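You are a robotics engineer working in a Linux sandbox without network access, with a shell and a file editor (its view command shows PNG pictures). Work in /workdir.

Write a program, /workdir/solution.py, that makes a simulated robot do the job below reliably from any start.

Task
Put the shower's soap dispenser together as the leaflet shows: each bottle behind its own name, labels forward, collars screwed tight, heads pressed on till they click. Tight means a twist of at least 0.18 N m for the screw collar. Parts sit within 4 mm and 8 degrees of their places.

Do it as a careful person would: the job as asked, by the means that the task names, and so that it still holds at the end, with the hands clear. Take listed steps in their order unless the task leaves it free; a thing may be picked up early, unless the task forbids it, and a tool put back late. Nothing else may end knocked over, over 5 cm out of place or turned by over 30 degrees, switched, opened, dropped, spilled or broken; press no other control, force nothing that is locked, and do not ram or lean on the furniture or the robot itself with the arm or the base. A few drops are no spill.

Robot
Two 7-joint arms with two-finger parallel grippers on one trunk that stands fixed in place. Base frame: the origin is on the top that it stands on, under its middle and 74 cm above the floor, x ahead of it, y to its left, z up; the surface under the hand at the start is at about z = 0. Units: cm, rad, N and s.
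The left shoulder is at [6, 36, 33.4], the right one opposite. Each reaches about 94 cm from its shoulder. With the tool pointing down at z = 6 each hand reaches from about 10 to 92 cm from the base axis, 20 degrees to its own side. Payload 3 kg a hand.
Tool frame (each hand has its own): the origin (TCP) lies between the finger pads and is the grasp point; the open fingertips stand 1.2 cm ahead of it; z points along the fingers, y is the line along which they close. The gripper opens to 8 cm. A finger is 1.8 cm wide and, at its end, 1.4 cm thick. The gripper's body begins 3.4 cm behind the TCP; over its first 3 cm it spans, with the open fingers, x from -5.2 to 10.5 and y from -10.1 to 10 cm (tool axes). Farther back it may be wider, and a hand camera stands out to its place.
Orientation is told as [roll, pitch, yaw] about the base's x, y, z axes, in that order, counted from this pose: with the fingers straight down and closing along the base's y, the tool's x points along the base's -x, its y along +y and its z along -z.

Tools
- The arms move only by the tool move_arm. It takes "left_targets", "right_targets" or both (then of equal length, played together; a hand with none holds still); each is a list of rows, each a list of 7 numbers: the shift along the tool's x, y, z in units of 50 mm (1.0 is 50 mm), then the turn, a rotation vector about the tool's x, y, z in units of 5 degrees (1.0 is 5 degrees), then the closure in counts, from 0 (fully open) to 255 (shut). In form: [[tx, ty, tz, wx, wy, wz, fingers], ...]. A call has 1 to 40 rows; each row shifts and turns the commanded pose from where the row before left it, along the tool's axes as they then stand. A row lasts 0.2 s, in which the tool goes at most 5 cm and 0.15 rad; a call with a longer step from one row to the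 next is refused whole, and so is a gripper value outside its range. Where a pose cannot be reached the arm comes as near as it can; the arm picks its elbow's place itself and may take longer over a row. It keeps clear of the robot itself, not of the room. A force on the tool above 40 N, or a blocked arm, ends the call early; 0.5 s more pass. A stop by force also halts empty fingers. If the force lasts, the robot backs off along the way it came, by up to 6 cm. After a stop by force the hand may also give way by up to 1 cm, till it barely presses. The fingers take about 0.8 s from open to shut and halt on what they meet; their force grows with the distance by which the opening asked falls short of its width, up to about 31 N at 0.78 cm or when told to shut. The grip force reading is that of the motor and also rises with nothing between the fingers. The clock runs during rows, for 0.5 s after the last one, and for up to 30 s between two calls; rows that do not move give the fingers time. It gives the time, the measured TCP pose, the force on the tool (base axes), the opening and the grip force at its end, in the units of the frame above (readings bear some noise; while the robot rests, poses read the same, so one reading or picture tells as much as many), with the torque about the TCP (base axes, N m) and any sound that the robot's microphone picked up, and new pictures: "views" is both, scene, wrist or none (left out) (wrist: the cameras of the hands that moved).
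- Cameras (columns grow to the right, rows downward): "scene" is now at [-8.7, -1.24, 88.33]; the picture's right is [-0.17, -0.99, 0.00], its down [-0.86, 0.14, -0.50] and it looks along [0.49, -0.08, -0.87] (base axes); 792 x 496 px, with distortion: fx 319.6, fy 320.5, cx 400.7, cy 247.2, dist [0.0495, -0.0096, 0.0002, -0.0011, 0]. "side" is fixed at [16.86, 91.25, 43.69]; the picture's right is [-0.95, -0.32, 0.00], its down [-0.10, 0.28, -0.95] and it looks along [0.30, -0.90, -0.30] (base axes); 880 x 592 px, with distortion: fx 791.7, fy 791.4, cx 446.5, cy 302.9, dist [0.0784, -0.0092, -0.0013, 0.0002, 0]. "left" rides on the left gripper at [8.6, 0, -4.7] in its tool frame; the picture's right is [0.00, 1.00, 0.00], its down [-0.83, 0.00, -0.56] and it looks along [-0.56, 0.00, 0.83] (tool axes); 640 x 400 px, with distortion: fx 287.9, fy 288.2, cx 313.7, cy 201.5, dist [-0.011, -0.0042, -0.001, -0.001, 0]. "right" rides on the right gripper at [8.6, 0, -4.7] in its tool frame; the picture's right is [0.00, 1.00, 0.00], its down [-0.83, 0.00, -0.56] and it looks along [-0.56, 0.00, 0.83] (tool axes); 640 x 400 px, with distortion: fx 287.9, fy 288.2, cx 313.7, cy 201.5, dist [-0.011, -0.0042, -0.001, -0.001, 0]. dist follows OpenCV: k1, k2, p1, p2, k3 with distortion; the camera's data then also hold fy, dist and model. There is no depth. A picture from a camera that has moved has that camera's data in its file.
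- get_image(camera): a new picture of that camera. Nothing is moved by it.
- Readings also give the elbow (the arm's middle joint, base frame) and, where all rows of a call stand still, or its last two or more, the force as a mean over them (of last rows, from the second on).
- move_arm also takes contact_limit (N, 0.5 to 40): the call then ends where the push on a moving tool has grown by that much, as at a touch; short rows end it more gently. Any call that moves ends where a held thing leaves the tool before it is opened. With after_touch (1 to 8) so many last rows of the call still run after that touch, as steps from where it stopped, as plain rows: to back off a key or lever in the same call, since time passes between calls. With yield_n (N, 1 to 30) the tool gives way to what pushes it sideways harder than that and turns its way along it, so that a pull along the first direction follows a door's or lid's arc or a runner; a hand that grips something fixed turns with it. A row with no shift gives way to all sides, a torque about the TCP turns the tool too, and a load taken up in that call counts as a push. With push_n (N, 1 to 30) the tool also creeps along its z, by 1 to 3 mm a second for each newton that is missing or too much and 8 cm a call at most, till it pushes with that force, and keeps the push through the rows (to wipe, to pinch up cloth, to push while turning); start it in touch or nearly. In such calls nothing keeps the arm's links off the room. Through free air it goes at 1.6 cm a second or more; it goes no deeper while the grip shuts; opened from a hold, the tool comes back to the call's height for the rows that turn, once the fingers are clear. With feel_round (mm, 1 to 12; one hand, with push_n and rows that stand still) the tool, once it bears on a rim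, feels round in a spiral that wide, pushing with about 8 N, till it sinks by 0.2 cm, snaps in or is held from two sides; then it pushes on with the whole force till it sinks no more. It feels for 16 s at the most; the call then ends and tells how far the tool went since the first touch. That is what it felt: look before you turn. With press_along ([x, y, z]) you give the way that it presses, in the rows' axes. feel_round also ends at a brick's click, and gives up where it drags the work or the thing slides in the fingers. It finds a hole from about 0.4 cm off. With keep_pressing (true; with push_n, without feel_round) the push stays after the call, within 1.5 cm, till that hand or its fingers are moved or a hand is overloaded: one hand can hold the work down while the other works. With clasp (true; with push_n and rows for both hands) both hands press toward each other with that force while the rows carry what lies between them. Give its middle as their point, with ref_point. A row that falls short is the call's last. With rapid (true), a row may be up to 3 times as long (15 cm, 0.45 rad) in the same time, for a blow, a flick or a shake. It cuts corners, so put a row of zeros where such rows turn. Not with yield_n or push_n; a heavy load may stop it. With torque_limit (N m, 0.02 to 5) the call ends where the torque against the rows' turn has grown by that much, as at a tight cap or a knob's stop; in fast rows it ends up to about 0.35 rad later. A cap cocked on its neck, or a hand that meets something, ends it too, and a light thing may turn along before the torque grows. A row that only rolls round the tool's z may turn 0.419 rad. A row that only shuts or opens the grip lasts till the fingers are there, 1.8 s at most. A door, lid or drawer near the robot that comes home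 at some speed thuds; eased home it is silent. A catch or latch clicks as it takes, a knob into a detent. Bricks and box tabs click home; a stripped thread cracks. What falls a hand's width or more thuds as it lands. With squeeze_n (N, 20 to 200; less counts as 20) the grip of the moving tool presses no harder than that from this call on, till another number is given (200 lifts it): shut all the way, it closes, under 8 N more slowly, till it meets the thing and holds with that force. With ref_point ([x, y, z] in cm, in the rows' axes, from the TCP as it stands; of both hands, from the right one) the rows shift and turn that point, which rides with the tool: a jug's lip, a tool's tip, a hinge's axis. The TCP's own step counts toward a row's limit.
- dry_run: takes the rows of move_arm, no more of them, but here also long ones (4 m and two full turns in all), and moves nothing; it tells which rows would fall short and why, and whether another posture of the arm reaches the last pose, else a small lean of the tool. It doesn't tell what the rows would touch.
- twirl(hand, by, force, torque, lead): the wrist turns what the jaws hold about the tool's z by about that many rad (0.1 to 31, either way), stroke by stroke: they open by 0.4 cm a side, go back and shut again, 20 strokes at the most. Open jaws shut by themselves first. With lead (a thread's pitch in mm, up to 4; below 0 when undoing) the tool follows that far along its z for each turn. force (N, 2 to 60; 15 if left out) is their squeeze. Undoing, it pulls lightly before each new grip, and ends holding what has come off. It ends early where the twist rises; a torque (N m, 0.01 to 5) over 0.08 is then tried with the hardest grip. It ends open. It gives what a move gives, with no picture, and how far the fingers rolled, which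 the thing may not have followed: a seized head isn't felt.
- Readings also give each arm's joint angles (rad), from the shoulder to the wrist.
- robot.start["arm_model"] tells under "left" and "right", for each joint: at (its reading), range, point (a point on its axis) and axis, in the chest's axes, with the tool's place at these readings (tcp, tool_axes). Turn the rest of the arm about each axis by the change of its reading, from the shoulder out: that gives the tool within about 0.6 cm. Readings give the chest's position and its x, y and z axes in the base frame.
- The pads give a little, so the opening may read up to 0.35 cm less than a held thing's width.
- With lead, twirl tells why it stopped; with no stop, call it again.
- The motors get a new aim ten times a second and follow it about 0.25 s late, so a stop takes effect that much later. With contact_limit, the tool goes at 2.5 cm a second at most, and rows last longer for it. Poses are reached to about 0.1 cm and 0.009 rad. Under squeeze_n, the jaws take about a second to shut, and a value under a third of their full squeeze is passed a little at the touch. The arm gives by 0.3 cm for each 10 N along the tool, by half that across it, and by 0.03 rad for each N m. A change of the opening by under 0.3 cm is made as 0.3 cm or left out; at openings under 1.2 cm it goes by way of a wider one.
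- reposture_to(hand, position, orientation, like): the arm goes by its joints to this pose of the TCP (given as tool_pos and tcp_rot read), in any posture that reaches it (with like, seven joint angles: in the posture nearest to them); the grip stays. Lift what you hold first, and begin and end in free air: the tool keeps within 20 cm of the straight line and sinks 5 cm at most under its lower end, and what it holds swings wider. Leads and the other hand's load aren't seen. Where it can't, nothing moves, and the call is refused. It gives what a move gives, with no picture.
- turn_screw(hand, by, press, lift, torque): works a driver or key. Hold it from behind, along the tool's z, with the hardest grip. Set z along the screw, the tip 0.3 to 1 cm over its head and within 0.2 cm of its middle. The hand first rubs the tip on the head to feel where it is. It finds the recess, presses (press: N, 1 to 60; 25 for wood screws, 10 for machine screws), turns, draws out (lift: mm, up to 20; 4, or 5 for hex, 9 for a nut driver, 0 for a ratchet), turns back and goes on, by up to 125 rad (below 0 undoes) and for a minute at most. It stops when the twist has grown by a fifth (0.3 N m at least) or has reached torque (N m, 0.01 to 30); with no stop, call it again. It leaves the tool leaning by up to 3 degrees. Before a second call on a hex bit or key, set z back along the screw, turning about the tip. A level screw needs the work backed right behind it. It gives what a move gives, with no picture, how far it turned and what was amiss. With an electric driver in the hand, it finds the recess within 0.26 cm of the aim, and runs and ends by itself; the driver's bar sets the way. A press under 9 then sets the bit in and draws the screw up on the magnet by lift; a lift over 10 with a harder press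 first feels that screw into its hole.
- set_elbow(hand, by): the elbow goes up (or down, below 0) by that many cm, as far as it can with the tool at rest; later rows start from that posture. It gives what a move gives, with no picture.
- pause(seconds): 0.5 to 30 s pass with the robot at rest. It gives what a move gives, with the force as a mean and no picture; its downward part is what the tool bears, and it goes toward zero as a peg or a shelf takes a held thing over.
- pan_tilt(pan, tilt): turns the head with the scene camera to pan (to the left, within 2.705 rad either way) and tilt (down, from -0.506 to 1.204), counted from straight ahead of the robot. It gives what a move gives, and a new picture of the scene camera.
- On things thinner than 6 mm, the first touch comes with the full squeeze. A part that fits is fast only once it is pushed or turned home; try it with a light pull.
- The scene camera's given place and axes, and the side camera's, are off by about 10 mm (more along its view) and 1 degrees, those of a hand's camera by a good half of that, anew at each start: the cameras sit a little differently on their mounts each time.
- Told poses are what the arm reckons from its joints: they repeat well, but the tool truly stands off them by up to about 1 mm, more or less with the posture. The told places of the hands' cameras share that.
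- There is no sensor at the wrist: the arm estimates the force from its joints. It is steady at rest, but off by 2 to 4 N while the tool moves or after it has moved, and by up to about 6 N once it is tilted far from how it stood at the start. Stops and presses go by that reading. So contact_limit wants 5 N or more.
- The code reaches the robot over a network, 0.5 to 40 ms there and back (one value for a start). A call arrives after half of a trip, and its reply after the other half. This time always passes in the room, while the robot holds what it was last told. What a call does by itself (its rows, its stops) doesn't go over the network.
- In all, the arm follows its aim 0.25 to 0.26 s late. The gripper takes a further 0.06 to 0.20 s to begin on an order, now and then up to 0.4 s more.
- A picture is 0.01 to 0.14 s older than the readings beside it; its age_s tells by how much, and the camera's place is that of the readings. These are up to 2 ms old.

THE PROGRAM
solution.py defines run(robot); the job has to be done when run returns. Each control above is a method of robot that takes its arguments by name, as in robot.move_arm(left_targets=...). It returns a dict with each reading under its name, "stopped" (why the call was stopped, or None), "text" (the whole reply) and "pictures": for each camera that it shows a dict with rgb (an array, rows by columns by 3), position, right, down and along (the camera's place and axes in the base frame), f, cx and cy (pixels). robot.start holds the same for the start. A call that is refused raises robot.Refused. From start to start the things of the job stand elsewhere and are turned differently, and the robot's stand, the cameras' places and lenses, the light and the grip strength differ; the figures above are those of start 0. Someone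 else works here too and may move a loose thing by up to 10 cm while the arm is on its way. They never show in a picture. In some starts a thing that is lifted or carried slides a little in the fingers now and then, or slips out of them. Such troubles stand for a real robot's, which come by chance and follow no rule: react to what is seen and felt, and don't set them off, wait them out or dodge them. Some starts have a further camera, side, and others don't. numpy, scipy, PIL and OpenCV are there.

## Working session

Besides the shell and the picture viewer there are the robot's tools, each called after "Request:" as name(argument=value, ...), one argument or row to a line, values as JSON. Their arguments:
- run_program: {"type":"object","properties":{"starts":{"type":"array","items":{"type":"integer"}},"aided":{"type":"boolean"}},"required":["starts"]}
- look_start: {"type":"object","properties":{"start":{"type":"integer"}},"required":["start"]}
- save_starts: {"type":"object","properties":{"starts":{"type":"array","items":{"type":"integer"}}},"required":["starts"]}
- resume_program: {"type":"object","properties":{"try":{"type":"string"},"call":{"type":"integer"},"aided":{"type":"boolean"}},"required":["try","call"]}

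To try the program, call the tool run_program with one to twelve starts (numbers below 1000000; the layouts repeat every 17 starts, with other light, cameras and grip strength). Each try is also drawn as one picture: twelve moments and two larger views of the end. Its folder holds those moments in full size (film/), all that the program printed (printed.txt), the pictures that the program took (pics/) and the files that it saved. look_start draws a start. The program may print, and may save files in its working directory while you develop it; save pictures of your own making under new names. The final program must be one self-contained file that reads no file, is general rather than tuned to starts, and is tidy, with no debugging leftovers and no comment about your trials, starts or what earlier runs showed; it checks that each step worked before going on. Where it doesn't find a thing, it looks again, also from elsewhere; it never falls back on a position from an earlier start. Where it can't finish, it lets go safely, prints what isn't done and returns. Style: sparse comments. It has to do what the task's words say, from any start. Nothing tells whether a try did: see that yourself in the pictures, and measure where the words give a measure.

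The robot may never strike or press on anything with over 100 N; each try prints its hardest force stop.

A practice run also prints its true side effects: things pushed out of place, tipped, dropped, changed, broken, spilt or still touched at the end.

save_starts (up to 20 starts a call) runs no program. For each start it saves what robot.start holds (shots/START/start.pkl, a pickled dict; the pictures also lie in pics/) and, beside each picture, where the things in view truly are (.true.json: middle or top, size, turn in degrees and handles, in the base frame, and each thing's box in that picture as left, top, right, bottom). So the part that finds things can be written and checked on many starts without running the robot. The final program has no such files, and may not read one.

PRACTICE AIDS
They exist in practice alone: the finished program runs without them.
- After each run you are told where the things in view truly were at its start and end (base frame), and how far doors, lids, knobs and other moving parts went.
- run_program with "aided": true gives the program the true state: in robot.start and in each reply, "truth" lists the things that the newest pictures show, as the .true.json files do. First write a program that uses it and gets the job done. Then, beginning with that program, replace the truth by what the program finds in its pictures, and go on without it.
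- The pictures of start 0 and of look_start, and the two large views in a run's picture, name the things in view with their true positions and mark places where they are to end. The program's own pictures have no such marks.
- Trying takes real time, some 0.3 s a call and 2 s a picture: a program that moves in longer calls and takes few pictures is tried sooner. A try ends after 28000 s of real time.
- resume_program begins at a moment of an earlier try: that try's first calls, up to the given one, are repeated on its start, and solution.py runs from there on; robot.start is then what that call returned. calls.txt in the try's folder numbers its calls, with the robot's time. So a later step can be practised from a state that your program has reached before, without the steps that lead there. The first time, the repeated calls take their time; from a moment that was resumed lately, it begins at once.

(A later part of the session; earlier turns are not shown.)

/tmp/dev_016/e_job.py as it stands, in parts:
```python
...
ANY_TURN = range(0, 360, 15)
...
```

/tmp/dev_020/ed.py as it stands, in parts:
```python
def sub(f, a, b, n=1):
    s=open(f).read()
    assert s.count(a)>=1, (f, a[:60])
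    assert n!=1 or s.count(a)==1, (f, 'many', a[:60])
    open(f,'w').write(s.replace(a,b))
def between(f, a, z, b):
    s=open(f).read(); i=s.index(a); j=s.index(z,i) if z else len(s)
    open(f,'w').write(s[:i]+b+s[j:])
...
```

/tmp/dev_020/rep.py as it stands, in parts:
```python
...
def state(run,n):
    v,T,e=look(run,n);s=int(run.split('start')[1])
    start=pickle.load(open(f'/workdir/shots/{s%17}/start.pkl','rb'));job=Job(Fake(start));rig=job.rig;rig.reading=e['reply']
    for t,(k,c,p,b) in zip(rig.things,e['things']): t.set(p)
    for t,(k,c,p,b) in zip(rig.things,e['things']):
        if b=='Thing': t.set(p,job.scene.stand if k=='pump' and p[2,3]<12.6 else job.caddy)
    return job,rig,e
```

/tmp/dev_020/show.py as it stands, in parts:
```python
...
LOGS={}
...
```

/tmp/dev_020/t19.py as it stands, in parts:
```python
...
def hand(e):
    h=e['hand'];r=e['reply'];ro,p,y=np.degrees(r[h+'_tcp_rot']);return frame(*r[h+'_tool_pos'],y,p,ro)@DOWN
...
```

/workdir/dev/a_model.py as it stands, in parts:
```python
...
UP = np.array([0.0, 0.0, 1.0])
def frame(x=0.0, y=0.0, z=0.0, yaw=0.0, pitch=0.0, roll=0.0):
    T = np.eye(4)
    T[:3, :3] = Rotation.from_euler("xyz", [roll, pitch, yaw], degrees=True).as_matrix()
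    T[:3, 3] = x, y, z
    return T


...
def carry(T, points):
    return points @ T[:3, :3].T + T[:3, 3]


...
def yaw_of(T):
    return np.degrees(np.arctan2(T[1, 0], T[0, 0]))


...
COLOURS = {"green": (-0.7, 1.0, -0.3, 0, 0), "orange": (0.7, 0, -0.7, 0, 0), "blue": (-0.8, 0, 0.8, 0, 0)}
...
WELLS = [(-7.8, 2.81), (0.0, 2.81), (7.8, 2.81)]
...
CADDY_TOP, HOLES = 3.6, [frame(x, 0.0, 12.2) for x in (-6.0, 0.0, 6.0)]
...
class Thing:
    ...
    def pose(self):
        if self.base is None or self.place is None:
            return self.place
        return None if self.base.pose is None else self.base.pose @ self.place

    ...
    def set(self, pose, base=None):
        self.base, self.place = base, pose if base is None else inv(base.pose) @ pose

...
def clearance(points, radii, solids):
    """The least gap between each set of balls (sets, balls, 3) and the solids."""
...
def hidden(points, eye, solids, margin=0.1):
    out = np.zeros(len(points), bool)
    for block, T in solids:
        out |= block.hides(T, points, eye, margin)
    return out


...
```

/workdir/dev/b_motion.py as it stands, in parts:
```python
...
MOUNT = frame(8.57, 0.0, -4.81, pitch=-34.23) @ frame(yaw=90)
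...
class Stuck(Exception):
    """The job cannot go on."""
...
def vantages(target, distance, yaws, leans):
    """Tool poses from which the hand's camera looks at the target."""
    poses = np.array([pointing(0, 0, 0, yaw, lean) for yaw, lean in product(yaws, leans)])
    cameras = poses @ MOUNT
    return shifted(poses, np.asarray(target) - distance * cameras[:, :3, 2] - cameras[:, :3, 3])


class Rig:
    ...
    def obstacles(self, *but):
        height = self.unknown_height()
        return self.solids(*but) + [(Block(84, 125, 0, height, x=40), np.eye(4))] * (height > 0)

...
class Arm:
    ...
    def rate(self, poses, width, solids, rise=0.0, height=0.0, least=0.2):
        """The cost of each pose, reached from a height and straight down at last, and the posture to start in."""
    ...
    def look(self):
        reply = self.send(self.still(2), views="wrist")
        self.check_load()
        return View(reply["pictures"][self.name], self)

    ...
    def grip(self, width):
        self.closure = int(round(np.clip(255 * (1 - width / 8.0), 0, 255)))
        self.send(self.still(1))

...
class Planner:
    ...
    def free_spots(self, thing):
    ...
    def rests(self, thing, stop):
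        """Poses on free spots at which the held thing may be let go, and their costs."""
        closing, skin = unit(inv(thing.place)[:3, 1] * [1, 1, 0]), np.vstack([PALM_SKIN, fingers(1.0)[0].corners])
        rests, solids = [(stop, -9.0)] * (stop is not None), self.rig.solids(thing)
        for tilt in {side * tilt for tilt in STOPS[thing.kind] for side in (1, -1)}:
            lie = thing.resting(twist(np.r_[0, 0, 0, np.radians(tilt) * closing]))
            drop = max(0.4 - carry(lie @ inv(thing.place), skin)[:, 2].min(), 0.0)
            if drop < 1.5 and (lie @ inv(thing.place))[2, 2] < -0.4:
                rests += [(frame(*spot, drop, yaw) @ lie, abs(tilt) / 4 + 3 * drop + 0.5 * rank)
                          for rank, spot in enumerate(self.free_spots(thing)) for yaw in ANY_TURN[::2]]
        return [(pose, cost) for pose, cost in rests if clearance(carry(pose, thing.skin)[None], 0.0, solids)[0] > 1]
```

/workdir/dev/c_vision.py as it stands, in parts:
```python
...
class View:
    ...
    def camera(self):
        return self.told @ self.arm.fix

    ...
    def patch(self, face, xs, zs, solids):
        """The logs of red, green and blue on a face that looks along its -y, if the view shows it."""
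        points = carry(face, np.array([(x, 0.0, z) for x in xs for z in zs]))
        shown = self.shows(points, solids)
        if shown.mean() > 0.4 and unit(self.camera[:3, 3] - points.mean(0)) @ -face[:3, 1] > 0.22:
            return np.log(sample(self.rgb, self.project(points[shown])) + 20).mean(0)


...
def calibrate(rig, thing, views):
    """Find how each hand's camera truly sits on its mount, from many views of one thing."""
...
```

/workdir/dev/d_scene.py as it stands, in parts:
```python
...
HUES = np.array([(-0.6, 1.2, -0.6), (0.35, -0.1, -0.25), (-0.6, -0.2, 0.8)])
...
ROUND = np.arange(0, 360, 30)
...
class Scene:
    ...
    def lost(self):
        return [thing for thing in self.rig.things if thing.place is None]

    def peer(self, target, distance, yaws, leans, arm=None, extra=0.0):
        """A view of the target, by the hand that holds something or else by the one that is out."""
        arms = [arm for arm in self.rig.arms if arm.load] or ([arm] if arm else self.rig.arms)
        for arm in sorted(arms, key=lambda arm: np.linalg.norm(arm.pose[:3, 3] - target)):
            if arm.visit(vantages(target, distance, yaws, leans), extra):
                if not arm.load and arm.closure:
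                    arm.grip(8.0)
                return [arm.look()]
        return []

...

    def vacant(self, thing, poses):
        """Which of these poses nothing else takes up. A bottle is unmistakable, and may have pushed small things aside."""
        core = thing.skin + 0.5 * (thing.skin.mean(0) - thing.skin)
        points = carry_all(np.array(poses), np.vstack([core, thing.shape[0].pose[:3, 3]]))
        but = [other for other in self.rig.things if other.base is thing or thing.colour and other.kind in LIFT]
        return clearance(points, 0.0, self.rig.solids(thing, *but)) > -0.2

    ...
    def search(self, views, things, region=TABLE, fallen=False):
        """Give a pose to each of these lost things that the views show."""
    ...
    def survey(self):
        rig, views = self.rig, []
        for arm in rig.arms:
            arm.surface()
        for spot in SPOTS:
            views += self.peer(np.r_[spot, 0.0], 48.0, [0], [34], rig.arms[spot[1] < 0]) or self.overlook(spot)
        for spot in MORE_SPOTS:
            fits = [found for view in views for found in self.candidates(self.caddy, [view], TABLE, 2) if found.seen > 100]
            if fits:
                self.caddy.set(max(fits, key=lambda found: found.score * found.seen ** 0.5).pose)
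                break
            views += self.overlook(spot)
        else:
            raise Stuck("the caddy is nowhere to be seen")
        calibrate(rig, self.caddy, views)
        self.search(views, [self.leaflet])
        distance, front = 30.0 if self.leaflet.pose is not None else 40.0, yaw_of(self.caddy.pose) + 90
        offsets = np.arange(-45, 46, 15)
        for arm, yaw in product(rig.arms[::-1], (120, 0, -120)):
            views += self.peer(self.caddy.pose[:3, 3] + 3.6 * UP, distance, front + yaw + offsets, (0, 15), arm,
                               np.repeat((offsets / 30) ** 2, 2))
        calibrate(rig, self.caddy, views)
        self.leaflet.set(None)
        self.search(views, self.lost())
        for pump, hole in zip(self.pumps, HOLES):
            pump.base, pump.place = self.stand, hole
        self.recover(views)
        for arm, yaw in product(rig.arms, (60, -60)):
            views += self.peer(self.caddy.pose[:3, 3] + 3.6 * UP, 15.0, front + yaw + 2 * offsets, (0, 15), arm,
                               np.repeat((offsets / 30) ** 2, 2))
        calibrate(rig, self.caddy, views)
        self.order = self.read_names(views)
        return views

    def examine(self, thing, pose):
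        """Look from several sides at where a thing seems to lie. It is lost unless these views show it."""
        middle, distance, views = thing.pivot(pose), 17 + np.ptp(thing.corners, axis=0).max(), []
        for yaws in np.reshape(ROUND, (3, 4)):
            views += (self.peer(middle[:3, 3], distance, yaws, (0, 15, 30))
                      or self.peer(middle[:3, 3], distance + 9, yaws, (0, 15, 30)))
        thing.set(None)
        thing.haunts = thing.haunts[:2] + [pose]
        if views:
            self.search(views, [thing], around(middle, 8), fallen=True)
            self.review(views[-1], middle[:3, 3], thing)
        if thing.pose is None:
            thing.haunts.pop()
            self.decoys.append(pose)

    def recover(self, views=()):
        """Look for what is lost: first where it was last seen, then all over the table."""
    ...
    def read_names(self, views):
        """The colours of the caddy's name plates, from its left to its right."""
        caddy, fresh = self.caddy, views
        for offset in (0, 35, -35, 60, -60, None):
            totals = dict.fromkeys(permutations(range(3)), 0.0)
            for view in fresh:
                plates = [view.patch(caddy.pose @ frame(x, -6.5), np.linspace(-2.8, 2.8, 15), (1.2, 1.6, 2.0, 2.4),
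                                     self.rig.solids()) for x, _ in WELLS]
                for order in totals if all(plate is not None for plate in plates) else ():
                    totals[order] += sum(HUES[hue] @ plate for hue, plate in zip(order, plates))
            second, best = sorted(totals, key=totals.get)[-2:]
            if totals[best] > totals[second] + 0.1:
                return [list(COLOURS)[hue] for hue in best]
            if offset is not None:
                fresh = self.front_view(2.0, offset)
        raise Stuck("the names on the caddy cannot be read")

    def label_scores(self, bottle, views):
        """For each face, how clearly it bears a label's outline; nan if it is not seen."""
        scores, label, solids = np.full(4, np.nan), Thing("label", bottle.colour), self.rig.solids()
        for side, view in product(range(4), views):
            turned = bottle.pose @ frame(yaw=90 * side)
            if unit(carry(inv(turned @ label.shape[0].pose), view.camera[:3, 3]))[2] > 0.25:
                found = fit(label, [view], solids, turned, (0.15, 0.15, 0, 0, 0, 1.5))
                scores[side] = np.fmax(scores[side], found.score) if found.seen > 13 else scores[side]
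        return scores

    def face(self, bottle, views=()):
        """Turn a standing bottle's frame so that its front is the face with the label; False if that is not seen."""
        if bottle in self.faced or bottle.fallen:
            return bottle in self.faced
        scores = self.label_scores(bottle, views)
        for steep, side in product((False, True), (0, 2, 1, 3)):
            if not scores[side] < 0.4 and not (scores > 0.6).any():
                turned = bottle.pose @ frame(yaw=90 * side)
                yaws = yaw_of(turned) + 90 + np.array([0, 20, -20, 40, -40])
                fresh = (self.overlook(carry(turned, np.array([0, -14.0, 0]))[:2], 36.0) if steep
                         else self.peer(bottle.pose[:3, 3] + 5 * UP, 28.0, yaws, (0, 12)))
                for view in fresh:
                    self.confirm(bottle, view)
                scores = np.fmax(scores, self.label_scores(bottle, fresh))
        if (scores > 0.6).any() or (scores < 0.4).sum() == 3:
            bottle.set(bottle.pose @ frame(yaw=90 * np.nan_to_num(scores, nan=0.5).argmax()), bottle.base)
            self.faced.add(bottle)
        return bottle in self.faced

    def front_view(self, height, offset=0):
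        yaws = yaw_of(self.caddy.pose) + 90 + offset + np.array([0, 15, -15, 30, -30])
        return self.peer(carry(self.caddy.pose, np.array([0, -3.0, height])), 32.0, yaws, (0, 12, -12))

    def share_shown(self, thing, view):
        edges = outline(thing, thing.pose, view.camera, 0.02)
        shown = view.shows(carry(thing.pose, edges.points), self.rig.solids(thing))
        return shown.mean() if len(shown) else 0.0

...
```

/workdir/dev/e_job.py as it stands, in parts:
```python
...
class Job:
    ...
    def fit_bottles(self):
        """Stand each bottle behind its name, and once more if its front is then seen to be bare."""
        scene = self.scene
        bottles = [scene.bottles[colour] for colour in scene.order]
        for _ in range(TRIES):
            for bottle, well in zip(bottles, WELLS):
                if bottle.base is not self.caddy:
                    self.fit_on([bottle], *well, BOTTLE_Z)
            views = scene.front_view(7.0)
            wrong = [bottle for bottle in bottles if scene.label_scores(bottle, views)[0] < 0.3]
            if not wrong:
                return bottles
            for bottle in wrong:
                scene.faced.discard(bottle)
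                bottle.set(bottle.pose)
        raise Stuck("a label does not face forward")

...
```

```bash
cd /workdir && cat dev/dbg.py && cat sum.sh dev/ed.py dev/rep.py dev/show.py; df -h /workdir | tail -1; du -sh runs
```

```text
"""Development wrapper: logs steps, views and (in aided runs) errors against the truth to log.txt / log.pkl."""
import pickle,time,traceback,numpy as np,lib,builtins,copy
def wrap(g,drops=(),column=False,seed=0):
    inner=g['run'];out=[];looks=[];S={}
    def log(*a):
        rig=S.get('rig');S['f'].write(f"[{rig.reading['time_s'] if rig else 0:6.1f} c{S['n']}] "+' '.join(str(x) for x in a)+'\n');S['f'].flush()
    def truth_err(thing,pose):
        T=S['rig'].reading.get('truth') or S.get('truth')
        if not T or pose is None: return ''
        c=[t for t in lib.true_things(g,T) if t.name==thing.name]
        if not c: return ''
        t=min(c,key=lambda t:np.linalg.norm((t.pose-pose)[:3,3]));tn=g['TURNS'].get(t.kind,360)
        if t.kind=='bottle' and thing in S['scene'].faced: tn=360
        d=(pose-t.pose)[:3,3];y=(g['yaw_of'](pose)-g['yaw_of'](t.pose)+tn/2)%tn-tn/2
        return f"err {d[0]:.2f} {d[1]:.2f} {d[2]:.2f} yaw {y:.1f} tilt {t.tilt}/{np.degrees(np.arccos(min(1,pose[2,2]))):.1f}"
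    def patch(cls,name,show=None):
        f=getattr(cls,name)
        def w(self,*a,**k):
            if show: log('>',name,show(self,*a,**k))
            return f(self,*a,**k)
        setattr(cls,name,w)
    Rig,Arm,Scene,Job=g['Rig'],g['Arm'],g['Scene'],g['Job']
    call=Rig.call
    def call2(self,control,**a):
        S['rig']=self;S['n']+=1
        try: r=call(self,control,**a)
        except Exception as e: log('REFUSED',control,str(e)[:200],{k:np.round(x,2).tolist() for k,x in a.items() if k in('position','orientation','like')},'from',self.reading.get(a.get('hand','')+'_joint angles'));raise
        if r.get('truth'): S['truth']=r['truth']
        if control=='twirl' or 'feel_round' in a or 'short' in r['text']:
            log('  TEXT',control,' / '.join(l for l in r['text'].split('\n') if not l.startswith(('left_','right_','chest','head pan','time_s','truth')))[:520],[r.get(h+'_joint angles') for h in('left','right') if a.get('hand')==h or h+'_targets' in a])
        if r.get('stopped') or r.get('heard') or control=='twirl' or 'feel_round' in a:
            h=a.get('hand') or ('left' if 'left_targets' in a else 'right')
            log('  ',control,h,'stopped:',str(r.get('stopped')).replace('stopped in','').replace('the force on the tool changed by as much as was asked','TOUCH').split(';')[0][:90],'heard:',r.get('heard'),r.get(h+'_tool_pos'),r.get(h+'_contact_force'),r.get(h+'_width'))
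        return r
    Rig.call=call2
    look=Arm.look
    def look2(self):
        v=look(self);v.n=len(looks);r=self.rig.reading
        looks.append(dict(hand=self.name,pic=v.lens,reply={k:x for k,x in r.items() if k not in('pictures','text')},fix=self.fix,call=S['n'],fits=[],
            things=[(t.kind,t.colour,t.pose,type(t.base).__name__) for t in self.rig.things]))
        return v
    Arm.look=look2
    fit=g['fit']
    def fit2(thing,views,solids,guess,doubt,pivot=None):
        r=fit(thing,views,solids,guess,doubt,pivot)
        who=traceback.extract_stack(limit=5);who=[w.name for w in who]
        if thing.kind!='label' and len(views)==1 and 'candidates' not in who and 'calibrate' not in who:
            looks[views[0].n]['fits'].append((thing.kind,thing.colour,guess,doubt,pivot,r.pose,r.score))
            d=g['apart'](guess,r.pose)
            if thing.kind=='label': return r
            if 'turned' in who and doubt[4]==6 and r.score<.6: return r
            if 'review' not in who or r.score<.6: log(f"    v{views[0].n} {[w for w in who[:-1] if w not in('place','<listcomp>')][-1]} {thing.name} s{r.score:.2f} n{r.seen} moved {d[0]:.2f}/{d[1]:.1f}",truth_err(thing,r.pose))
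        return r
    g['fit']=fit2
    init=Scene.__init__
    def init2(self,rig): init(self,rig);S['scene']=self;S['rig']=rig
    Scene.__init__=init2
    patch(Job,'take',lambda s,t,p:f"{t.name} {p.arm.name} cost {p.cost:.1f} at {t.pose[:3,3].round(1)} lean {np.degrees(np.arccos(min(1,-(t.pose@p.grasp)[2,2]))):.0f} tilt {g['tilt_of'](t.pose):.0f} rel {np.degrees(np.arctan2(p.grasp[2,0],-p.grasp[2,2])):.0f} w {p.width} direct {p.direct}")
    arrive=Arm.arrive
    def arrive2(self,goal,reply):
        ok=arrive(self,goal,reply)
        if not ok and not reply['stopped']: log('  OFF',self.name,np.round(g['apart'](goal,self.pose),2),goal[:3,3].round(1),self.joints)
        return ok
    Arm.arrive=arrive2
    patch(Job,'put',lambda s,a,seats,*b:len(seats));patch(Scene,'examine',lambda s,t,p:f"{t.name} {p[:3,3].round(1)} tilt {g['tilt_of'](p):.0f}");patch(Job,'screw',lambda s,*a:'')
    patch(Job,'release',lambda s,a,goal,*b:f"tcp z {a.pose[2,3]:.2f} over seat {a.load.pose[2,3]-goal[2,3]:.2f} tilt {g['tilt_of'](goal):.0f} floor {a.load.floor(goal):.1f}")
    patch(Scene,'search',lambda s,v,t,*a,**k:f"{len(v)} views {[x.name for x in t]}"+(str([(u['name'],u['centre'],u['yaw'],u['tilt']) for u in S.get('truth',[]) if any(x.kind in u['name'] and (x.colour or '') in u['name'] for x in t)]) if len(t)<3 else ''))
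    patch(Rig,'lose',lambda s,t:f"{t.name} {t.pose[:3,3].round(1)}")
    lower=Arm.lower
    def lower2(self,depth,step=.5):
        z=self.pose[2,3];ok=lower(self,depth,step)
        if self.load and step<.3: log(f"  lowered {self.load.name} z {self.load.pose[2,3]:.2f} short {self.pose[2,3]-z+depth:.2f} F {self.read('contact_force')}")
        return ok
    Arm.lower=lower2
    push=Arm.push
    def push2(self,d):
        r=push(self,d);log(f"  push z {self.load.pose[2,3]:.2f} F {self.read('contact_force')}");return r
    Arm.push=push2
    search=Scene.search
    def search2(self,v,t,*a,**k):
        if not t: return
        search(self,v,t,*a,**k)
        for x in t:
            if k.get('fallen') and x.pose is not None: log('  FOUND',x.name,'centre',x.pivot(x.pose)[:3,3].round(1),'tilt',round(g['tilt_of'](x.pose)))
    Scene.search=search2
    face=Scene.face
    def face2(self,b,*a):
        was=b in self.faced;n=len(looks);r=face(self,b,*a)
        if not was: log('  FACE',b.name,r,'looks',len(looks)-n,truth_err(b,b.pose))
        return r
    Scene.face=face2
    if drops:
        put=Job.put;done=set()
        def put2(self,arm,seats,base=None,under=None):
            t=arm.load
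            if base is self.caddy and t.kind in drops and t.kind not in done:
                done.add(t.kind);rng=np.random.default_rng(int(1000*abs(self.rig.robot.start['left_tool_pos'][0]))+len(done)+seed);goal=base.pose@seats[0][0]
                f=rng.choice([0,0,rng.uniform(0,.9),rng.uniform(0,.9),rng.uniform(.6,1)]);T=arm.pose;h=max(0,(rng.uniform(4,15) if f==0 else 15 if t.kind in('bottle','tray') else 20)-t.floor(t.pose))
                if t.kind=='pump' and f==0: f=.35
                arm.line(arm.aloft(T,T[2,3]+h));arm.line(g['shifted'](arm.pose,f*(goal-t.pose)[:3,3]*[1,1,0])@g['frame'](pitch=rng.uniform(-1,1)*(12 if t.kind in('bottle','pump','tray') else 35)))
                log('DROP',t.name,t.pose[:3,3].round(1),'f',round(f,2))
                arm.send([[0]*6+[int(255*(1-(arm.load_width+.6)/8))]]);arm.send([[0]*6+[255]]);arm.check_load()
            return put(self,arm,seats,base,under)
        Job.put=put2
    if column:
        def one(self):
            sc=self.scene;views=sc.survey();W=g['WELLS'][int(abs(self.rig.robot.start['left_tool_pos'][1])*100)%3]
            b=sc.bottles[sc.order[g['WELLS'].index(W)]];self.persist(lambda:sc.face(b,views))
            self.fit_on([sc.tray],0.0,g['SLOT_Y'],g['TRAY_Z']);self.fit_on([b],*W,g['BOTTLE_Z']);p=self.fit_on(sc.pumps[:1]if 0 else sc.pumps,*W,g['PUMP_Z'],b)
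            c=self.fit_on(sc.collars[:1],*W,g['COLLAR_START'],b);self.fit_on(sc.heads[:1],*W,g['HEAD_END'],p);log('COLUMN DONE')
        Job.run=one
    def run(robot):
        S['f']=open('log.txt','w');S['n']=0;t0=time.process_time()
        def pr(*a):
            log('PRINT',*a)
            if 'ot done' in str(a[0]): builtins.print(*a)
        g['print']=pr
        try: inner(robot)
        except Exception: log(traceback.format_exc());builtins.print(traceback.format_exc()[-900:])
        finally:
            log('cpu',round(time.process_time()-t0));pickle.dump(looks,open('log.pkl','wb'))
    return run
#!/bin/bash
# sum.sh NNN : unusual lines of each log
for d in /workdir/runs/$1_*; do echo "== $(basename $d) $(tail -1 $d/log.txt) feel:$(grep -c 'first touch' $d/log.txt) released:$(grep -c '> release' $d/log.txt)"; grep -E "PRINT|REFUSED|OFF|> lose|Error|force on the tool (was|rose|exce)" $d/log.txt | cut -c1-${2:-150} | head -${3:-8}; done
def sub(f, a, b, n=1):
    s=open(f).read()
    assert s.count(a)>=1, (f, a[:60])
    assert n!=1 or s.count(a)==1, (f, 'many', a[:60])
    open(f,'w').write(s.replace(a,b))
def between(f, a, z, b):
    s=open(f).read(); i=s.index(a); j=s.index(z,i) if z else len(s)
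    open(f,'w').write(s[:i]+b+s[j:])
A,B,C,D,E=[f'/workdir/dev/{n}.py' for n in ('a_model','b_motion','c_vision','d_scene','e_job')]
G='/workdir/dev/dbg.py'
"""rebuild a Job at a logged look"""
from show import *
np.set_printoptions(precision=2,suppress=True,linewidth=170)
def state(run,n):
    v,T,e=look(run,n);s=int(run.split('start')[1])
    start=pickle.load(open(f'/workdir/shots/{s%17}/start.pkl','rb'));job=Job(Fake(start));rig=job.rig;rig.reading=e['reply']
    for t,(k,c,p,b) in zip(rig.things,e['things']): t.set(p)
    for t,(k,c,p,b) in zip(rig.things,e['things']):
        if b=='Thing': t.set(p,job.scene.stand if k=='pump' and p[2,3]<12.6 else job.caddy)
    return job,rig,e
"""show.py run:view[:x,y,w,h] ... -> v/a.png with the fits of that look"""
from lib import *
load_parts(globals(),'a_model','b_motion','c_vision','d_scene','e_job')
LOGS={}
def look(run,n):
    if run not in LOGS: LOGS[run]=pickle.load(open(glob.glob(f'/workdir/runs/{run}/log.pkl')[0],'rb'))
    e=LOGS[run][n];a=FakeArm(e['hand']);a.fix=e['fix'];a.width=e['reply'][e['hand']+'_width'];v=View(e['pic'],a);T=[]
    for k,c,p,b in e['things']:
        t=Thing(k,c);t.set(p);t.b=b;T.append(t)
    return v,T,e
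def mine(T,kind,colour,pose):
    return min((t for t in T if t.kind==kind and t.colour==colour and t.pose is not None),key=lambda t:np.linalg.norm((t.pose-pose)[:3,3]))
if __name__=='__main__':
    ims=[]
    for a in sys.argv[1:]:
        run,n,*box=a.split(':');v,T,e=look(run,int(n));items=[]
        for k,c,guess,doubt,pivot,pose,score in e['fits']:
            t=mine(T,k,c,guess);items.append((t,pose,[s for u in T if u is not t for s in u.solids()]))
        x,y,w=map(int,box[0].split(',')) if box else (0,0,640);sc=max(1,round(640/w))
        im=draw(globals(),v,items,sc)[y*sc:(y+w*5//8)*sc,x*sc:(x+w)*sc];ims.append(cv2.resize(im,(640,400)))
    sheet(ims,'/workdir/v/a.png',2 if len(ims)<5 else 3)
/dev/vda        252G  6.8G   75G   9% /
5.3G	runs
```

```bash
cd /workdir && cat dev/t39.py; cat dev/lib.py | head -70; tail -20 runs/020_start1/log.txt | cut -c1-200; ls runs/020_start1
```

```text
from rep import *
run='020_start1';job,rig,e=state(run,24);sc=job.scene;L=LOGS[run]
print([(k,None if p is None else (p[:3,3].round(1),round(yaw_of(p)))) for k,c,p,b in e['things'][:3]])
if len(e['things'])<len(rig.things): print('leaflet removed')
for n in range(len(L)):
    v,T,e=look(run,n);v.arm.fix=L[-1]['fix'] if L[-1]['hand']==e['hand'] else [x for x in L if x['hand']==e['hand']][-1]['fix']
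    cad=[t for t in T if t.kind=='caddy'][0].pose; cad=sc.caddy.pose
    lf=[t for t in T if t.kind=='leaflet']
    face=cad@frame(0,-6.5,2);w=unit(v.camera[:3,3]-face[:3,3])@-face[:3,1]
    pts=carry(cad,np.array([(x,-6.5,2) for x in np.linspace(-10,10,15)]))
    print(n,e['hand'],'facing',round(w,2),'shown',v.shows(pts,rig.solids()).mean().round(2),'leaflet',lf and lf[0].pose is not None, v.camera[:3,3])
import pickle,json,time,sys,glob,os
def load_parts(g,*names):
    for n in names: exec(compile(open(f'/workdir/dev/{n}.py').read(),n,'exec'),g)
class Fake:
    class Refused(Exception): pass
    def __init__(s,start): s.start=start
def true_things(g,T):
    import numpy as np
    frame=g['frame'];out=[]
    def Thing(k,P,c=None):
        t=g['Thing'](k,c);t.set(P);return t
    for t in T:
        n=t['name'];c=t['centre'];z=t['foot_top_z'][0];P=frame(c[0],c[1],z,t['yaw'])
        if 'caddy' in n: th=Thing('caddy',P)
        elif 'tray' in n: th=Thing('tray',P)
        elif 'bottle' in n: th=Thing('bottle',P,n.split()[0])
        elif 'dip pump' in n: th=Thing('pump',P@frame(z=10.8))
        elif 'collar' in n: th=Thing('collar',P)
        elif 'head' in n: th=Thing('head',P@frame(y=1.5))
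        elif 'stand' in n: th=Thing('stand',P)
        elif 'leaflet' in n: th=Thing('leaflet',P)
        else: continue
        th.tilt=t['tilt'];out.append(th)
    return out
def layout(s):
    seen=[]
    for f in sorted(glob.glob(f'/workdir/shots/{s%17}/pics/*.true.json')):
        for t in json.load(open(f))['things']:
            if not any(u['name']==t['name'] and u['centre']==t['centre'] for u in seen): seen.append(t)
    return seen
class FakeArm:
    def __init__(s,name):
        import numpy as np
        s.name=name;s.fix=np.eye(4);s.width=8.0
def dataset(g,path):
    L=pickle.load(open(path,'rb'));arms={h:FakeArm(h) for h in ('left','right')};views=[];seen=[]
    for tag,h,pic,r in L:
        arms[h].width=r[h+'_width'];v=g['View'](pic,arms[h]);v.tag=tag;v.reply=r;views.append(v)
        for t in r.get('truth',[]):
            if not any(u['name']==t['name'] and u['centre']==t['centre'] for u in seen): seen.append(t)
    return views,true_things(g,seen),arms
def draw(g,view,items,scale=1):
    import cv2,numpy as np
    im=cv2.resize(view.lens['rgb'][...,::-1].copy(),None,fx=scale,fy=scale,interpolation=cv2.INTER_CUBIC)
    for thing,pose,solids in items:
        e=g['edges_in'](view,thing,pose,solids)
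        if not len(e.points): continue
        px=view.project(g['carry'](pose,e.points));o,c=g['measure'](view,e,px)
        for p,oo,cc in zip(px,o,c):
            q=((p+.5)*scale-.5).round().astype(int);im[max(q[1]-scale//2,0):q[1]+1,max(q[0]-scale//2,0):q[0]+1]=(0,255,0) if cc>.5 and abs(oo)<1.3 else (0,0,255)
    return im
def sheet(ims,f,cols):
    import cv2,numpy as np
    ims=list(ims)
    while len(ims)%cols: ims.append(ims[0]*0)
    cv2.imwrite(f,np.vstack([np.hstack(ims[i:i+cols]) for i in range(0,len(ims),cols)]))
[  24.1 c14] > search 4 views ['leaflet'][]
[  59.1 c30] > search 10 views ['leaflet', 'stand', 'green bottle', 'orange bottle', 'blue bottle', 'tray', 'pump', 'pump', 'pump', 'collar', 'collar', 'collar', 'head', 'head', 'head']
[  78.8 c35] > search 1 views ['leaflet'][]
[  78.8 c35] > search 4 views ['leaflet'][]
[  83.3 c37] > search 1 views ['leaflet'][]
[  83.3 c37] > search 4 views ['leaflet'][]
[  88.3 c39] > search 1 views ['leaflet'][]
[  88.3 c39] > search 4 views ['leaflet'][]
[  97.9 c43] > search 1 views ['leaflet'][('leaflet', [62.1, 39.5, 13.3], -91.0, 0)]
[  97.9 c43] > search 4 views ['leaflet'][('leaflet', [62.1, 39.5, 13.3], -91.0, 0)]
[ 107.5 c46] > search 1 views ['leaflet'][]
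[ 107.5 c46] > search 4 views ['leaflet'][]
[ 116.7 c49] > search 1 views ['leaflet'][('leaflet', [62.1, 39.5, 13.3], -91.0, 0)]
[ 193.8 c86] PRINT Not done: finding the things; the names on the caddy cannot be read
[ 201.1 c89] cpu 35
calls.txt
film
film.png
log.pkl
log.txt
pics
printed.txt
solution.py
```

View /workdir/shots/1/pics/000_scene.png

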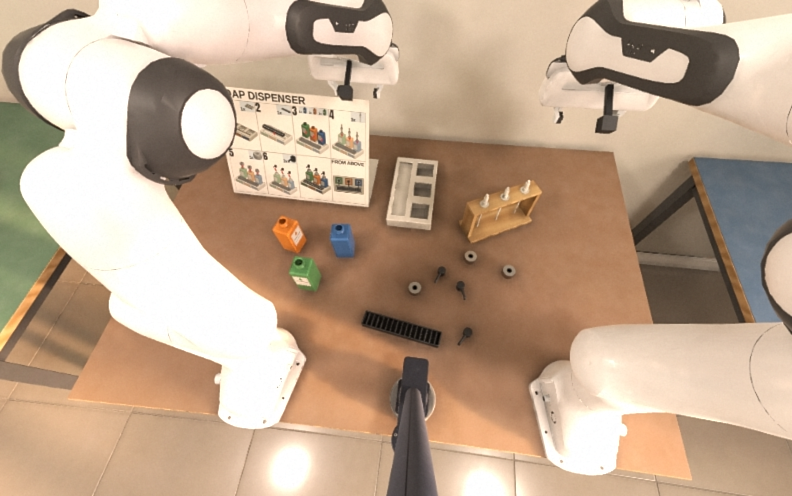

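```bash
cd /workdir/dev && python t39.py 2>&1 | tail -32
```

```text
[('caddy', (array([58. ,  5.6,  0. ]), 179)), ('leaflet', (array([61.5, 39.6,  0. ]), -91)), ('stand', (array([ 50.9, -19.4,   0. ]), 118))]
0 left facing 0.12 shown 0.0 leaflet False [21.42 19.62 47.07]
1 left facing 0.16 shown 0.0 leaflet False [47.44 19.69 47.15]
2 right facing -0.5 shown 0.0 leaflet False [ 21.68 -20.26  47.18]
3 right facing -0.57 shown 0.0 leaflet False [ 47.7  -20.22  47.22]
4 right facing -0.35 shown 0.0 leaflet True [49.46  0.95 31.14]
5 right facing 0.11 shown 0.0 leaflet True [55.19 15.29 31.19]
6 right facing -0.34 shown 0.0 leaflet True [66.39  1.14 31.08]
7 left facing -0.35 shown 0.0 leaflet True [49.3   0.88 31.05]
8 left facing 0.13 shown 0.0 leaflet True [57.65 15.77 31.01]
9 left facing -0.34 shown 0.0 leaflet True [66.39  1.06 30.95]
10 left facing -0.45 shown 0.0 leaflet False [40.46 -8.82 39.77]
11 left facing -0.39 shown 0.0 leaflet False [23.51 -8.9  39.73]
12 left facing -0.4 shown 0.0 leaflet False [64.13 -4.94 39.8 ]
13 left facing 0.48 shown 0.13 leaflet False [34.49 37.66 41.15]
14 right facing -0.75 shown 0.0 leaflet False [ 34.74 -38.31  41.18]
15 left facing 0.54 shown 0.67 leaflet False [47.55 37.62 39.76]
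16 left facing -0.26 shown 0.0 leaflet True [53.53  7.96 16.81]
17 left facing -0.14 shown 0.0 leaflet True [64.94  9.79 15.13]
18 right facing -0.27 shown 0.0 leaflet True [53.75  7.79 16.91]
19 right facing -0.15 shown 0.0 leaflet True [64.93  9.73 15.28]
20 right facing 0.23 shown 1.0 leaflet True [63.92 18.85 30.86]
21 right facing 0.04 shown 0.0 leaflet True [47.27 13.52 30.82]
22 right facing 0.06 shown 0.0 leaflet True [68.78 13.66 30.82]
23 right facing -0.12 shown 0.0 leaflet True [46.11  8.39 30.9 ]
24 right facing 0.09 shown 0.0 leaflet True [68.35 14.54 30.81]
```

```bash
cd /workdir/dev && cat > /tmp/e1.py <<'EOF'
import sys; sys.path.insert(0,'/workdir/dev')
from ed import *
sub(C,"@ -face[:3, 1] > 0.22:","@ -face[:3, 1] > 0.14:")
between(D,"    def peer(self","    def vacant(",'''    def peer(self, poses, arm=None, extra=0.0):
        """A view from one of these poses, by the hand that holds something or else by the one that is out."""
        arms = [arm for arm in self.rig.arms if arm.load] or ([arm] if arm else self.rig.arms)
        for arm in sorted(arms, key=lambda arm: np.linalg.norm(arm.pose[:3, 3] - poses[:, :3, 3].mean(0))):
            if arm.visit(poses, extra):
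                if not arm.load and arm.closure:
                    arm.grip(8.0)
                return [arm.look()]
        return []

    def overlook(self, spot, distance=48.0):
        return self.peer(vantages(np.r_[spot, 0.0], distance, ROUND, (34, 20)))

    def front_view(self, face, width, before=()):
        """A view of a face that looks along its -y, from where it shows best but for the views had before."""
        points, solids = carry(face, np.outer(np.linspace(-0.5, 0.5, 9), (width, 0, 0))), self.rig.solids()
        yaws = yaw_of(face) + 90 + np.arange(-60, 61, 15)
        poses = np.vstack([vantages(face[:3, 3], distance, yaws, (0, 12, 22, -12)) for distance in (30, 38, 46)])
        eyes = (poses @ MOUNT)[:, :3, 3]
        extra = np.linalg.norm(eyes - face[:3, 3], axis=1) ** 2 / (20 * (eyes - face[:3, 3]) @ -face[:3, 1])
        extra += [8 * hidden(points, eye, solids).mean() for eye in eyes]
        for view in before:
            extra += 20 * (np.linalg.norm(eyes - view.camera[:3, 3], axis=1) < 8)
        return self.peer(poses, extra=extra)

''')
sub(D,"self.peer(np.r_[spot, 0.0], 48.0, [0], [34], rig.arms[spot[1] < 0])","self.peer(vantages(np.r_[spot, 0.0], 48.0, [0], [34]), rig.arms[spot[1] < 0])")
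between(D,"        calibrate(rig, self.caddy, views)\n        self.search(views, [self.leaflet])","    def examine(",'''        calibrate(rig, self.caddy, views)
        self.search(views, [self.leaflet])
        close = self.circle(30.0 if self.leaflet.pose is not None else 40.0, (120, 0, -120), 15, rig.arms[::-1])
        calibrate(rig, self.caddy, views + close)
        self.leaflet.set(None)
        self.search(views, [self.leaflet])
        views += close
        self.search(views, self.lost())
        for pump, hole in zip(self.pumps, HOLES):
            pump.base, pump.place = self.stand, hole
        self.recover(views)
        views += self.circle(15.0, (60, -60), 30, rig.arms)
        calibrate(rig, self.caddy, views)
        self.order = self.read_names(views)
        return views

    def circle(self, distance, sides, step, arms):
        """Views of the caddy from about these sides, by each hand."""
        middle, front, steps = self.caddy.pose[:3, 3] + CADDY_TOP * UP, yaw_of(self.caddy.pose) + 90, np.arange(-3, 4)
        return [view for arm, side in product(arms, sides) for view in
                self.peer(vantages(middle, distance, front + side + step * steps, (0, 15)), arm, np.repeat(steps ** 2 / 4, 2))]

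''')
sub(D,'''            views += (self.peer(middle[:3, 3], distance, yaws, (0, 15, 30))
                      or self.peer(middle[:3, 3], distance + 9, yaws, (0, 15, 30)))''','''            views += (self.peer(vantages(middle[:3, 3], distance, yaws, (0, 15, 30)))
                      or self.peer(vantages(middle[:3, 3], distance + 9, yaws, (0, 15, 30))))''')
between(D,"        caddy, fresh = self.caddy, views\n","    def label_scores(",'''        front, tried = self.caddy.pose @ frame(y=-6.5, z=1.8), []
        for _ in range(6):
            totals = dict.fromkeys(permutations(range(3)), 0.0)
            for view in views + tried:
                plates = [view.patch(front @ frame(x), np.linspace(-2.8, 2.8, 15), (-0.6, -0.2, 0.2, 0.6), self.rig.solids())
                          for x, _ in WELLS]
                for order in totals if all(plate is not None for plate in plates) else ():
                    totals[order] += sum(HUES[hue] @ plate for hue, plate in zip(order, plates))
            second, best = sorted(totals, key=totals.get)[-2:]
            if totals[best] > totals[second] + 0.1:
                return [list(COLOURS)[hue] for hue in best]
            tried += self.front_view(front, 21.0, tried)
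        raise Stuck("the names on the caddy cannot be read")

''')
sub(D,"else self.peer(bottle.pose[:3, 3] + 5 * UP, 28.0, yaws, (0, 12)))","else self.peer(vantages(bottle.pose[:3, 3] + 5 * UP, 28.0, yaws, (0, 12))))")
between(D,"    def front_view(self, height","    def share_shown","")
sub(E,"views = scene.front_view(7.0)","views = scene.front_view(self.caddy.pose @ frame(y=WELLS[0][1] - 2.5, z=7.4), 19.0)")
sub(B,'''                rests += [(frame(*spot, drop, yaw) @ lie, abs(tilt) / 4 + 3 * drop + 0.5 * rank)
                          for rank, spot in enumerate(self.free_spots(thing)) for yaw in ANY_TURN[::2]]
        return [(pose, cost) for pose, cost in rests if clearance(carry(pose, thing.skin)[None], 0.0, solids)[0] > 1]''','''                rests += [(frame(*spot, drop, yaw) @ lie, abs(tilt) / 4 + 3 * drop + 0.5 * rank)
                          for rank, spot in enumerate(self.free_spots(thing)) for yaw in ANY_TURN[::2]]
        # What has to be laid down is easiest to take again with its top toward the robot.
        return [(pose, cost + 2 * pose[0, 2]) for pose, cost in rests
                if clearance(carry(pose, thing.skin)[None], 0.0, solids)[0] > 1]''')
EOF
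python /tmp/e1.py && grep -n "peer(" d_scene.py e_job.py | cut -c1-170
cat > t44.py <<'EOF'
from rep import *
run='020_start1';job,rig,e=state(run,24);sc=job.scene;L=LOGS[run]
views=[]
for n in range(len(L)):
    v,T,e=look(run,n);v.arm.fix=[x for x in L if x['hand']==e['hand']][-1]['fix'];views.append(v)
front=sc.caddy.pose@frame(y=-6.5,z=1.8)
for n,v in enumerate(views):
    pl=[v.patch(front @ frame(x), np.linspace(-2.8, 2.8, 15), (-0.6, -0.2, 0.2, 0.6), rig.solids()) for x,_ in WELLS]
    if any(p is not None for p in pl): print(n,[None if p is None else (HUES@p).round(2) for p in pl])
def visit(self,poses,extra=0.):
    costs,q=self.rate(poses,8.0,self.rig.obstacles(self.load),least=2.0);c=costs+extra
    for i in np.argsort(c)[:3]: print(self.name,(poses[i]@MOUNT)[:3,3],costs[i].round(1),np.round(extra[i],1))
    return False
Arm.visit=visit
t=time.time();sc.front_view(front,21.);print(time.time()-t)
EOF
python t44.py
```

```text
d_scene.py:35:    def peer(self, poses, arm=None, extra=0.0):
d_scene.py:46:        return self.peer(vantages(np.r_[spot, 0.0], distance, ROUND, (34, 20)))
d_scene.py:58:        return self.peer(poses, extra=extra)
d_scene.py:114:            views += self.peer(vantages(np.r_[spot, 0.0], 48.0, [0], [34]), rig.arms[spot[1] < 0]) or self.overlook(spot)
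d_scene.py:143:                self.peer(vantages(middle, distance, front + side + step * steps, (0, 15)), arm, np.repeat(steps ** 2 / 4, 2))]
d_scene.py:149:            views += (self.peer(vantages(middle[:3, 3], distance, yaws, (0, 15, 30)))
d_scene.py:150:                      or self.peer(vantages(middle[:3, 3], distance + 9, yaws, (0, 15, 30))))
d_scene.py:222:                         else self.peer(vantages(bottle.pose[:3, 3] + 5 * UP, 28.0, yaws, (0, 12))))
13 [None, None, array([ 0.01, -0.05,  0.12])]
15 [None, array([ 0.05,  0.22, -0.53]), array([ 0.01, -0.06,  0.13])]
20 [array([ 0.18,  0.05, -0.18]), array([ 0.02,  0.17, -0.41]), array([ 0.  ,  0.01, -0.02])]
right [46.39 24.19 26.6 ] 0.1 3.8
right [43.06 27.64 22.55] 0.3 3.8
right [39.55 23.21 22.55] 0.0 4.2
left [43.06 27.64 22.55] 0.0 3.8
left [46.39 24.19 26.6 ] 0.1 3.8
left [39.55 23.21 22.55] 0.0 4.2
0.3578062057495117
```

```bash
cd /workdir && cat dev/t41.py; grep -nE "PRINT|FOUND|DROP" runs/020_start7/log.txt | cut -c1-150 | tail -8; grep -nE "PRINT|FOUND|DROP" runs/020_start12/log.txt | cut -c1-150 | head -6; for s in 3 4 9 10 14; do echo == $s; grep -E "PRINT|DROP" runs/020_start$s/log.txt | cut -c1-130 | grep -v "has been put down" | tail -4; done
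```

```text
from rep import *
import time
def why(run,n,kind,near):
    job,rig,e=state(run,n);th=min([t for t in rig.things if t.kind==kind],key=lambda t:99 if t.pose is None else np.linalg.norm(t.pose[:2,3]-near))
    return job,rig,th
for run,kind,c,pose in (('020_start7','collar',312,frame(39.3,-5.7,1.9,roll=180)),('020_start12','bottle',106,None)):
    look(run,0);n=[i for i,e in enumerate(LOGS[run]) if e['call']>=c][0];job,rig,e=state(run,n)
    if pose is None:
        pose=[p for k,cc,p,b in e['things'] if cc=='green'][0];th=job.scene.bottles['green']
        if pose is None:
            v=[look(run,i)[0] for i in range(n-3,n)];job.scene.search(v,[th],(35,52,-12,5),True);pose=th.pose
    else: th=job.scene.collars[0]
    th.set(pose);print(run,pose.round(2));g=grasps(kind,True);tools=tools_at(th,pose);ok=tools[:,2,2]<-.45;arm=rig.arms[0]
    for name,sol in [('self',th.solids())]+[(t.name,t.solids()) for t in rig.things if t is not th]+[('all',rig.solids())]:
        gap=np.min([arm.hand_gaps(raised(tools[ok],z),g.widths[0]+WIDEN,sol) for z in (0,3.5,7)],0)
        if (gap>.2).mean()<.99 : print('  ',name,(gap>.2).sum(),'of',ok.sum(),'best',gap.max().round(2)) if name in('self','all') or (gap>.2).sum()<base else 0
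        if name=='self': base=(gap>.2).sum()
178:[ 749.4 c395] PRINT no hand can take the collar from where it seems to be
181:[ 775.2 c407]   FOUND collar centre [39.3 -5.7  1. ] tilt 180
183:[ 775.2 c407] PRINT no hand can take the collar from where it seems to be
186:[ 800.5 c419]   FOUND collar centre [39.3 -5.7  1. ] tilt 180
188:[ 800.5 c419] PRINT no hand can take the collar from where it seems to be
191:[ 825.1 c431]   FOUND collar centre [39.3 -5.7  1. ] tilt 180
193:[ 825.1 c431] PRINT no hand can take the collar from where it seems to be
194:[ 825.1 c431] PRINT Not done: putting the collar in its place, and what comes after it; it fails again and again
25:[ 187.3 c93] DROP green bottle [41.2  9.5 15. ] f 0.86
28:[ 192.2 c96] PRINT the green bottle has slipped out of the left hand
30:[ 195.5 c99]   FOUND green bottle centre [43.2 -3.5  4. ] tilt 114
33:[ 212.4 c105]   FOUND green bottle centre [43.3 -3.3  4.5] tilt 116
36:[ 212.4 c105] PRINT no hand can take the green bottle from where it seems to be
39:[ 230.7 c111]   FOUND green bottle centre [43.3 -3.3  4.5] tilt 116
== 3
[ 452.9 c253] DROP collar [26.3 -3.5 13.1] f 0.0
[ 456.1 c256] PRINT the collar has slipped out of the left hand
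[ 510.7 c280] PRINT the collar has slipped out of the left hand
[ 829.8 c409] PRINT Not done: putting the collar in its place, and what comes after it; the collar is nowhere to be seen
== 4
[ 405.8 c239] PRINT the pump has slipped out of the right hand
[ 498.7 c292] DROP collar [ 36.5 -24.   20.1] f 0.48
[ 502.6 c295] PRINT the collar has slipped out of the left hand
[ 743.1 c381] PRINT Not done: putting the collar in its place, and what comes after it; the collar is nowhere to be seen
== 9
[ 176.9 c92] PRINT the green bottle has slipped out of the left hand
[ 510.6 c306] DROP pump [47.5  3.8 30.8] f 0.9
[ 514.1 c309] PRINT the pump has slipped out of the right hand
[ 776.7 c413] PRINT Not done: putting the pump in its place, and what comes after it; the pump is nowhere to be seen
== 10
[ 585.7 c333] DROP head [45.  -3.9 20.5] f 0.86
[ 588.7 c336] PRINT the head has slipped out of the left hand
[ 680.2 c379] PRINT no hand can take the head from where it seems to be
[ 918.8 c470] PRINT Not done: putting the head in its place, and what comes after it; the head is nowhere to be seen
== 14
[ 399.3 c229] PRINT the pump has slipped out of the right hand
[ 488.4 c281] DROP collar [ 35.  -10.4  20. ] f 0.18
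[ 491.8 c284] PRINT the collar has slipped out of the left hand
[ 737.4 c375] PRINT Not done: putting the collar in its place, and what comes after it; the collar is nowhere to be seen
```

```bash
cd /workdir/dev && python t41.py 2>&1 | tail -32; cat t40.py
```

```text
020_start7 [[ 1.   0.   0.  39.3]
 [ 0.  -1.  -0.  -5.7]
 [ 0.   0.  -1.   1.9]
 [ 0.   0.   0.   1. ]]
   self 192 of 360 best 1.1
   caddy 64 of 360 best 1.8
   stand 0 of 360 best -0.18
   tray 179 of 360 best 1.8
   pump 73 of 360 best 1.8
   collar 190 of 360 best 1.8
   all 0 of 360 best -0.18
020_start12 [[ 1.    0.02  0.04 43.11]
 [ 0.04 -0.42 -0.9   1.47]
 [-0.    0.91 -0.42  6.68]
 [ 0.    0.    0.    1.  ]]
   self 22 of 84 best 1.0
   stand 6 of 84 best 0.61
   pump 19 of 84 best 3.95
   all 0 of 84 best 0.12
"""crops round a true place: t40 run:x,y,z:firstcall:count ..."""
from show import *
ims=[]
for a in sys.argv[1:]:
    run,p,c0,cnt=a.split(':');p=np.array(eval(p),float);look(run,0);got=[]
    for n,e in enumerate(LOGS[run]):
        if e['call']<int(c0): continue
        v,T,_=look(run,n);px=v.project(p);d=np.linalg.norm(v.camera[:3,3]-p)
        if v.inside(px) and len(got)<int(cnt):
            w=int(288*7/d);im=cv2.copyMakeBorder(draw(globals(),v,[],1),200,200,200,200,cv2.BORDER_CONSTANT);x,y=px.astype(int)+200
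            im=cv2.resize(im[y-w:y+w,x-w:x+w],(240,240),interpolation=cv2.INTER_CUBIC);cv2.putText(im,f'{run[9:]}:{n} d{d:.0f}',(3,14),0,.5,(0,255,0));got.append(im)
    ims+=got+[np.zeros((240,240,3),np.uint8)]*(int(cnt)-len(got))
sheet(ims,'/workdir/v/a.png',int(cnt))
```

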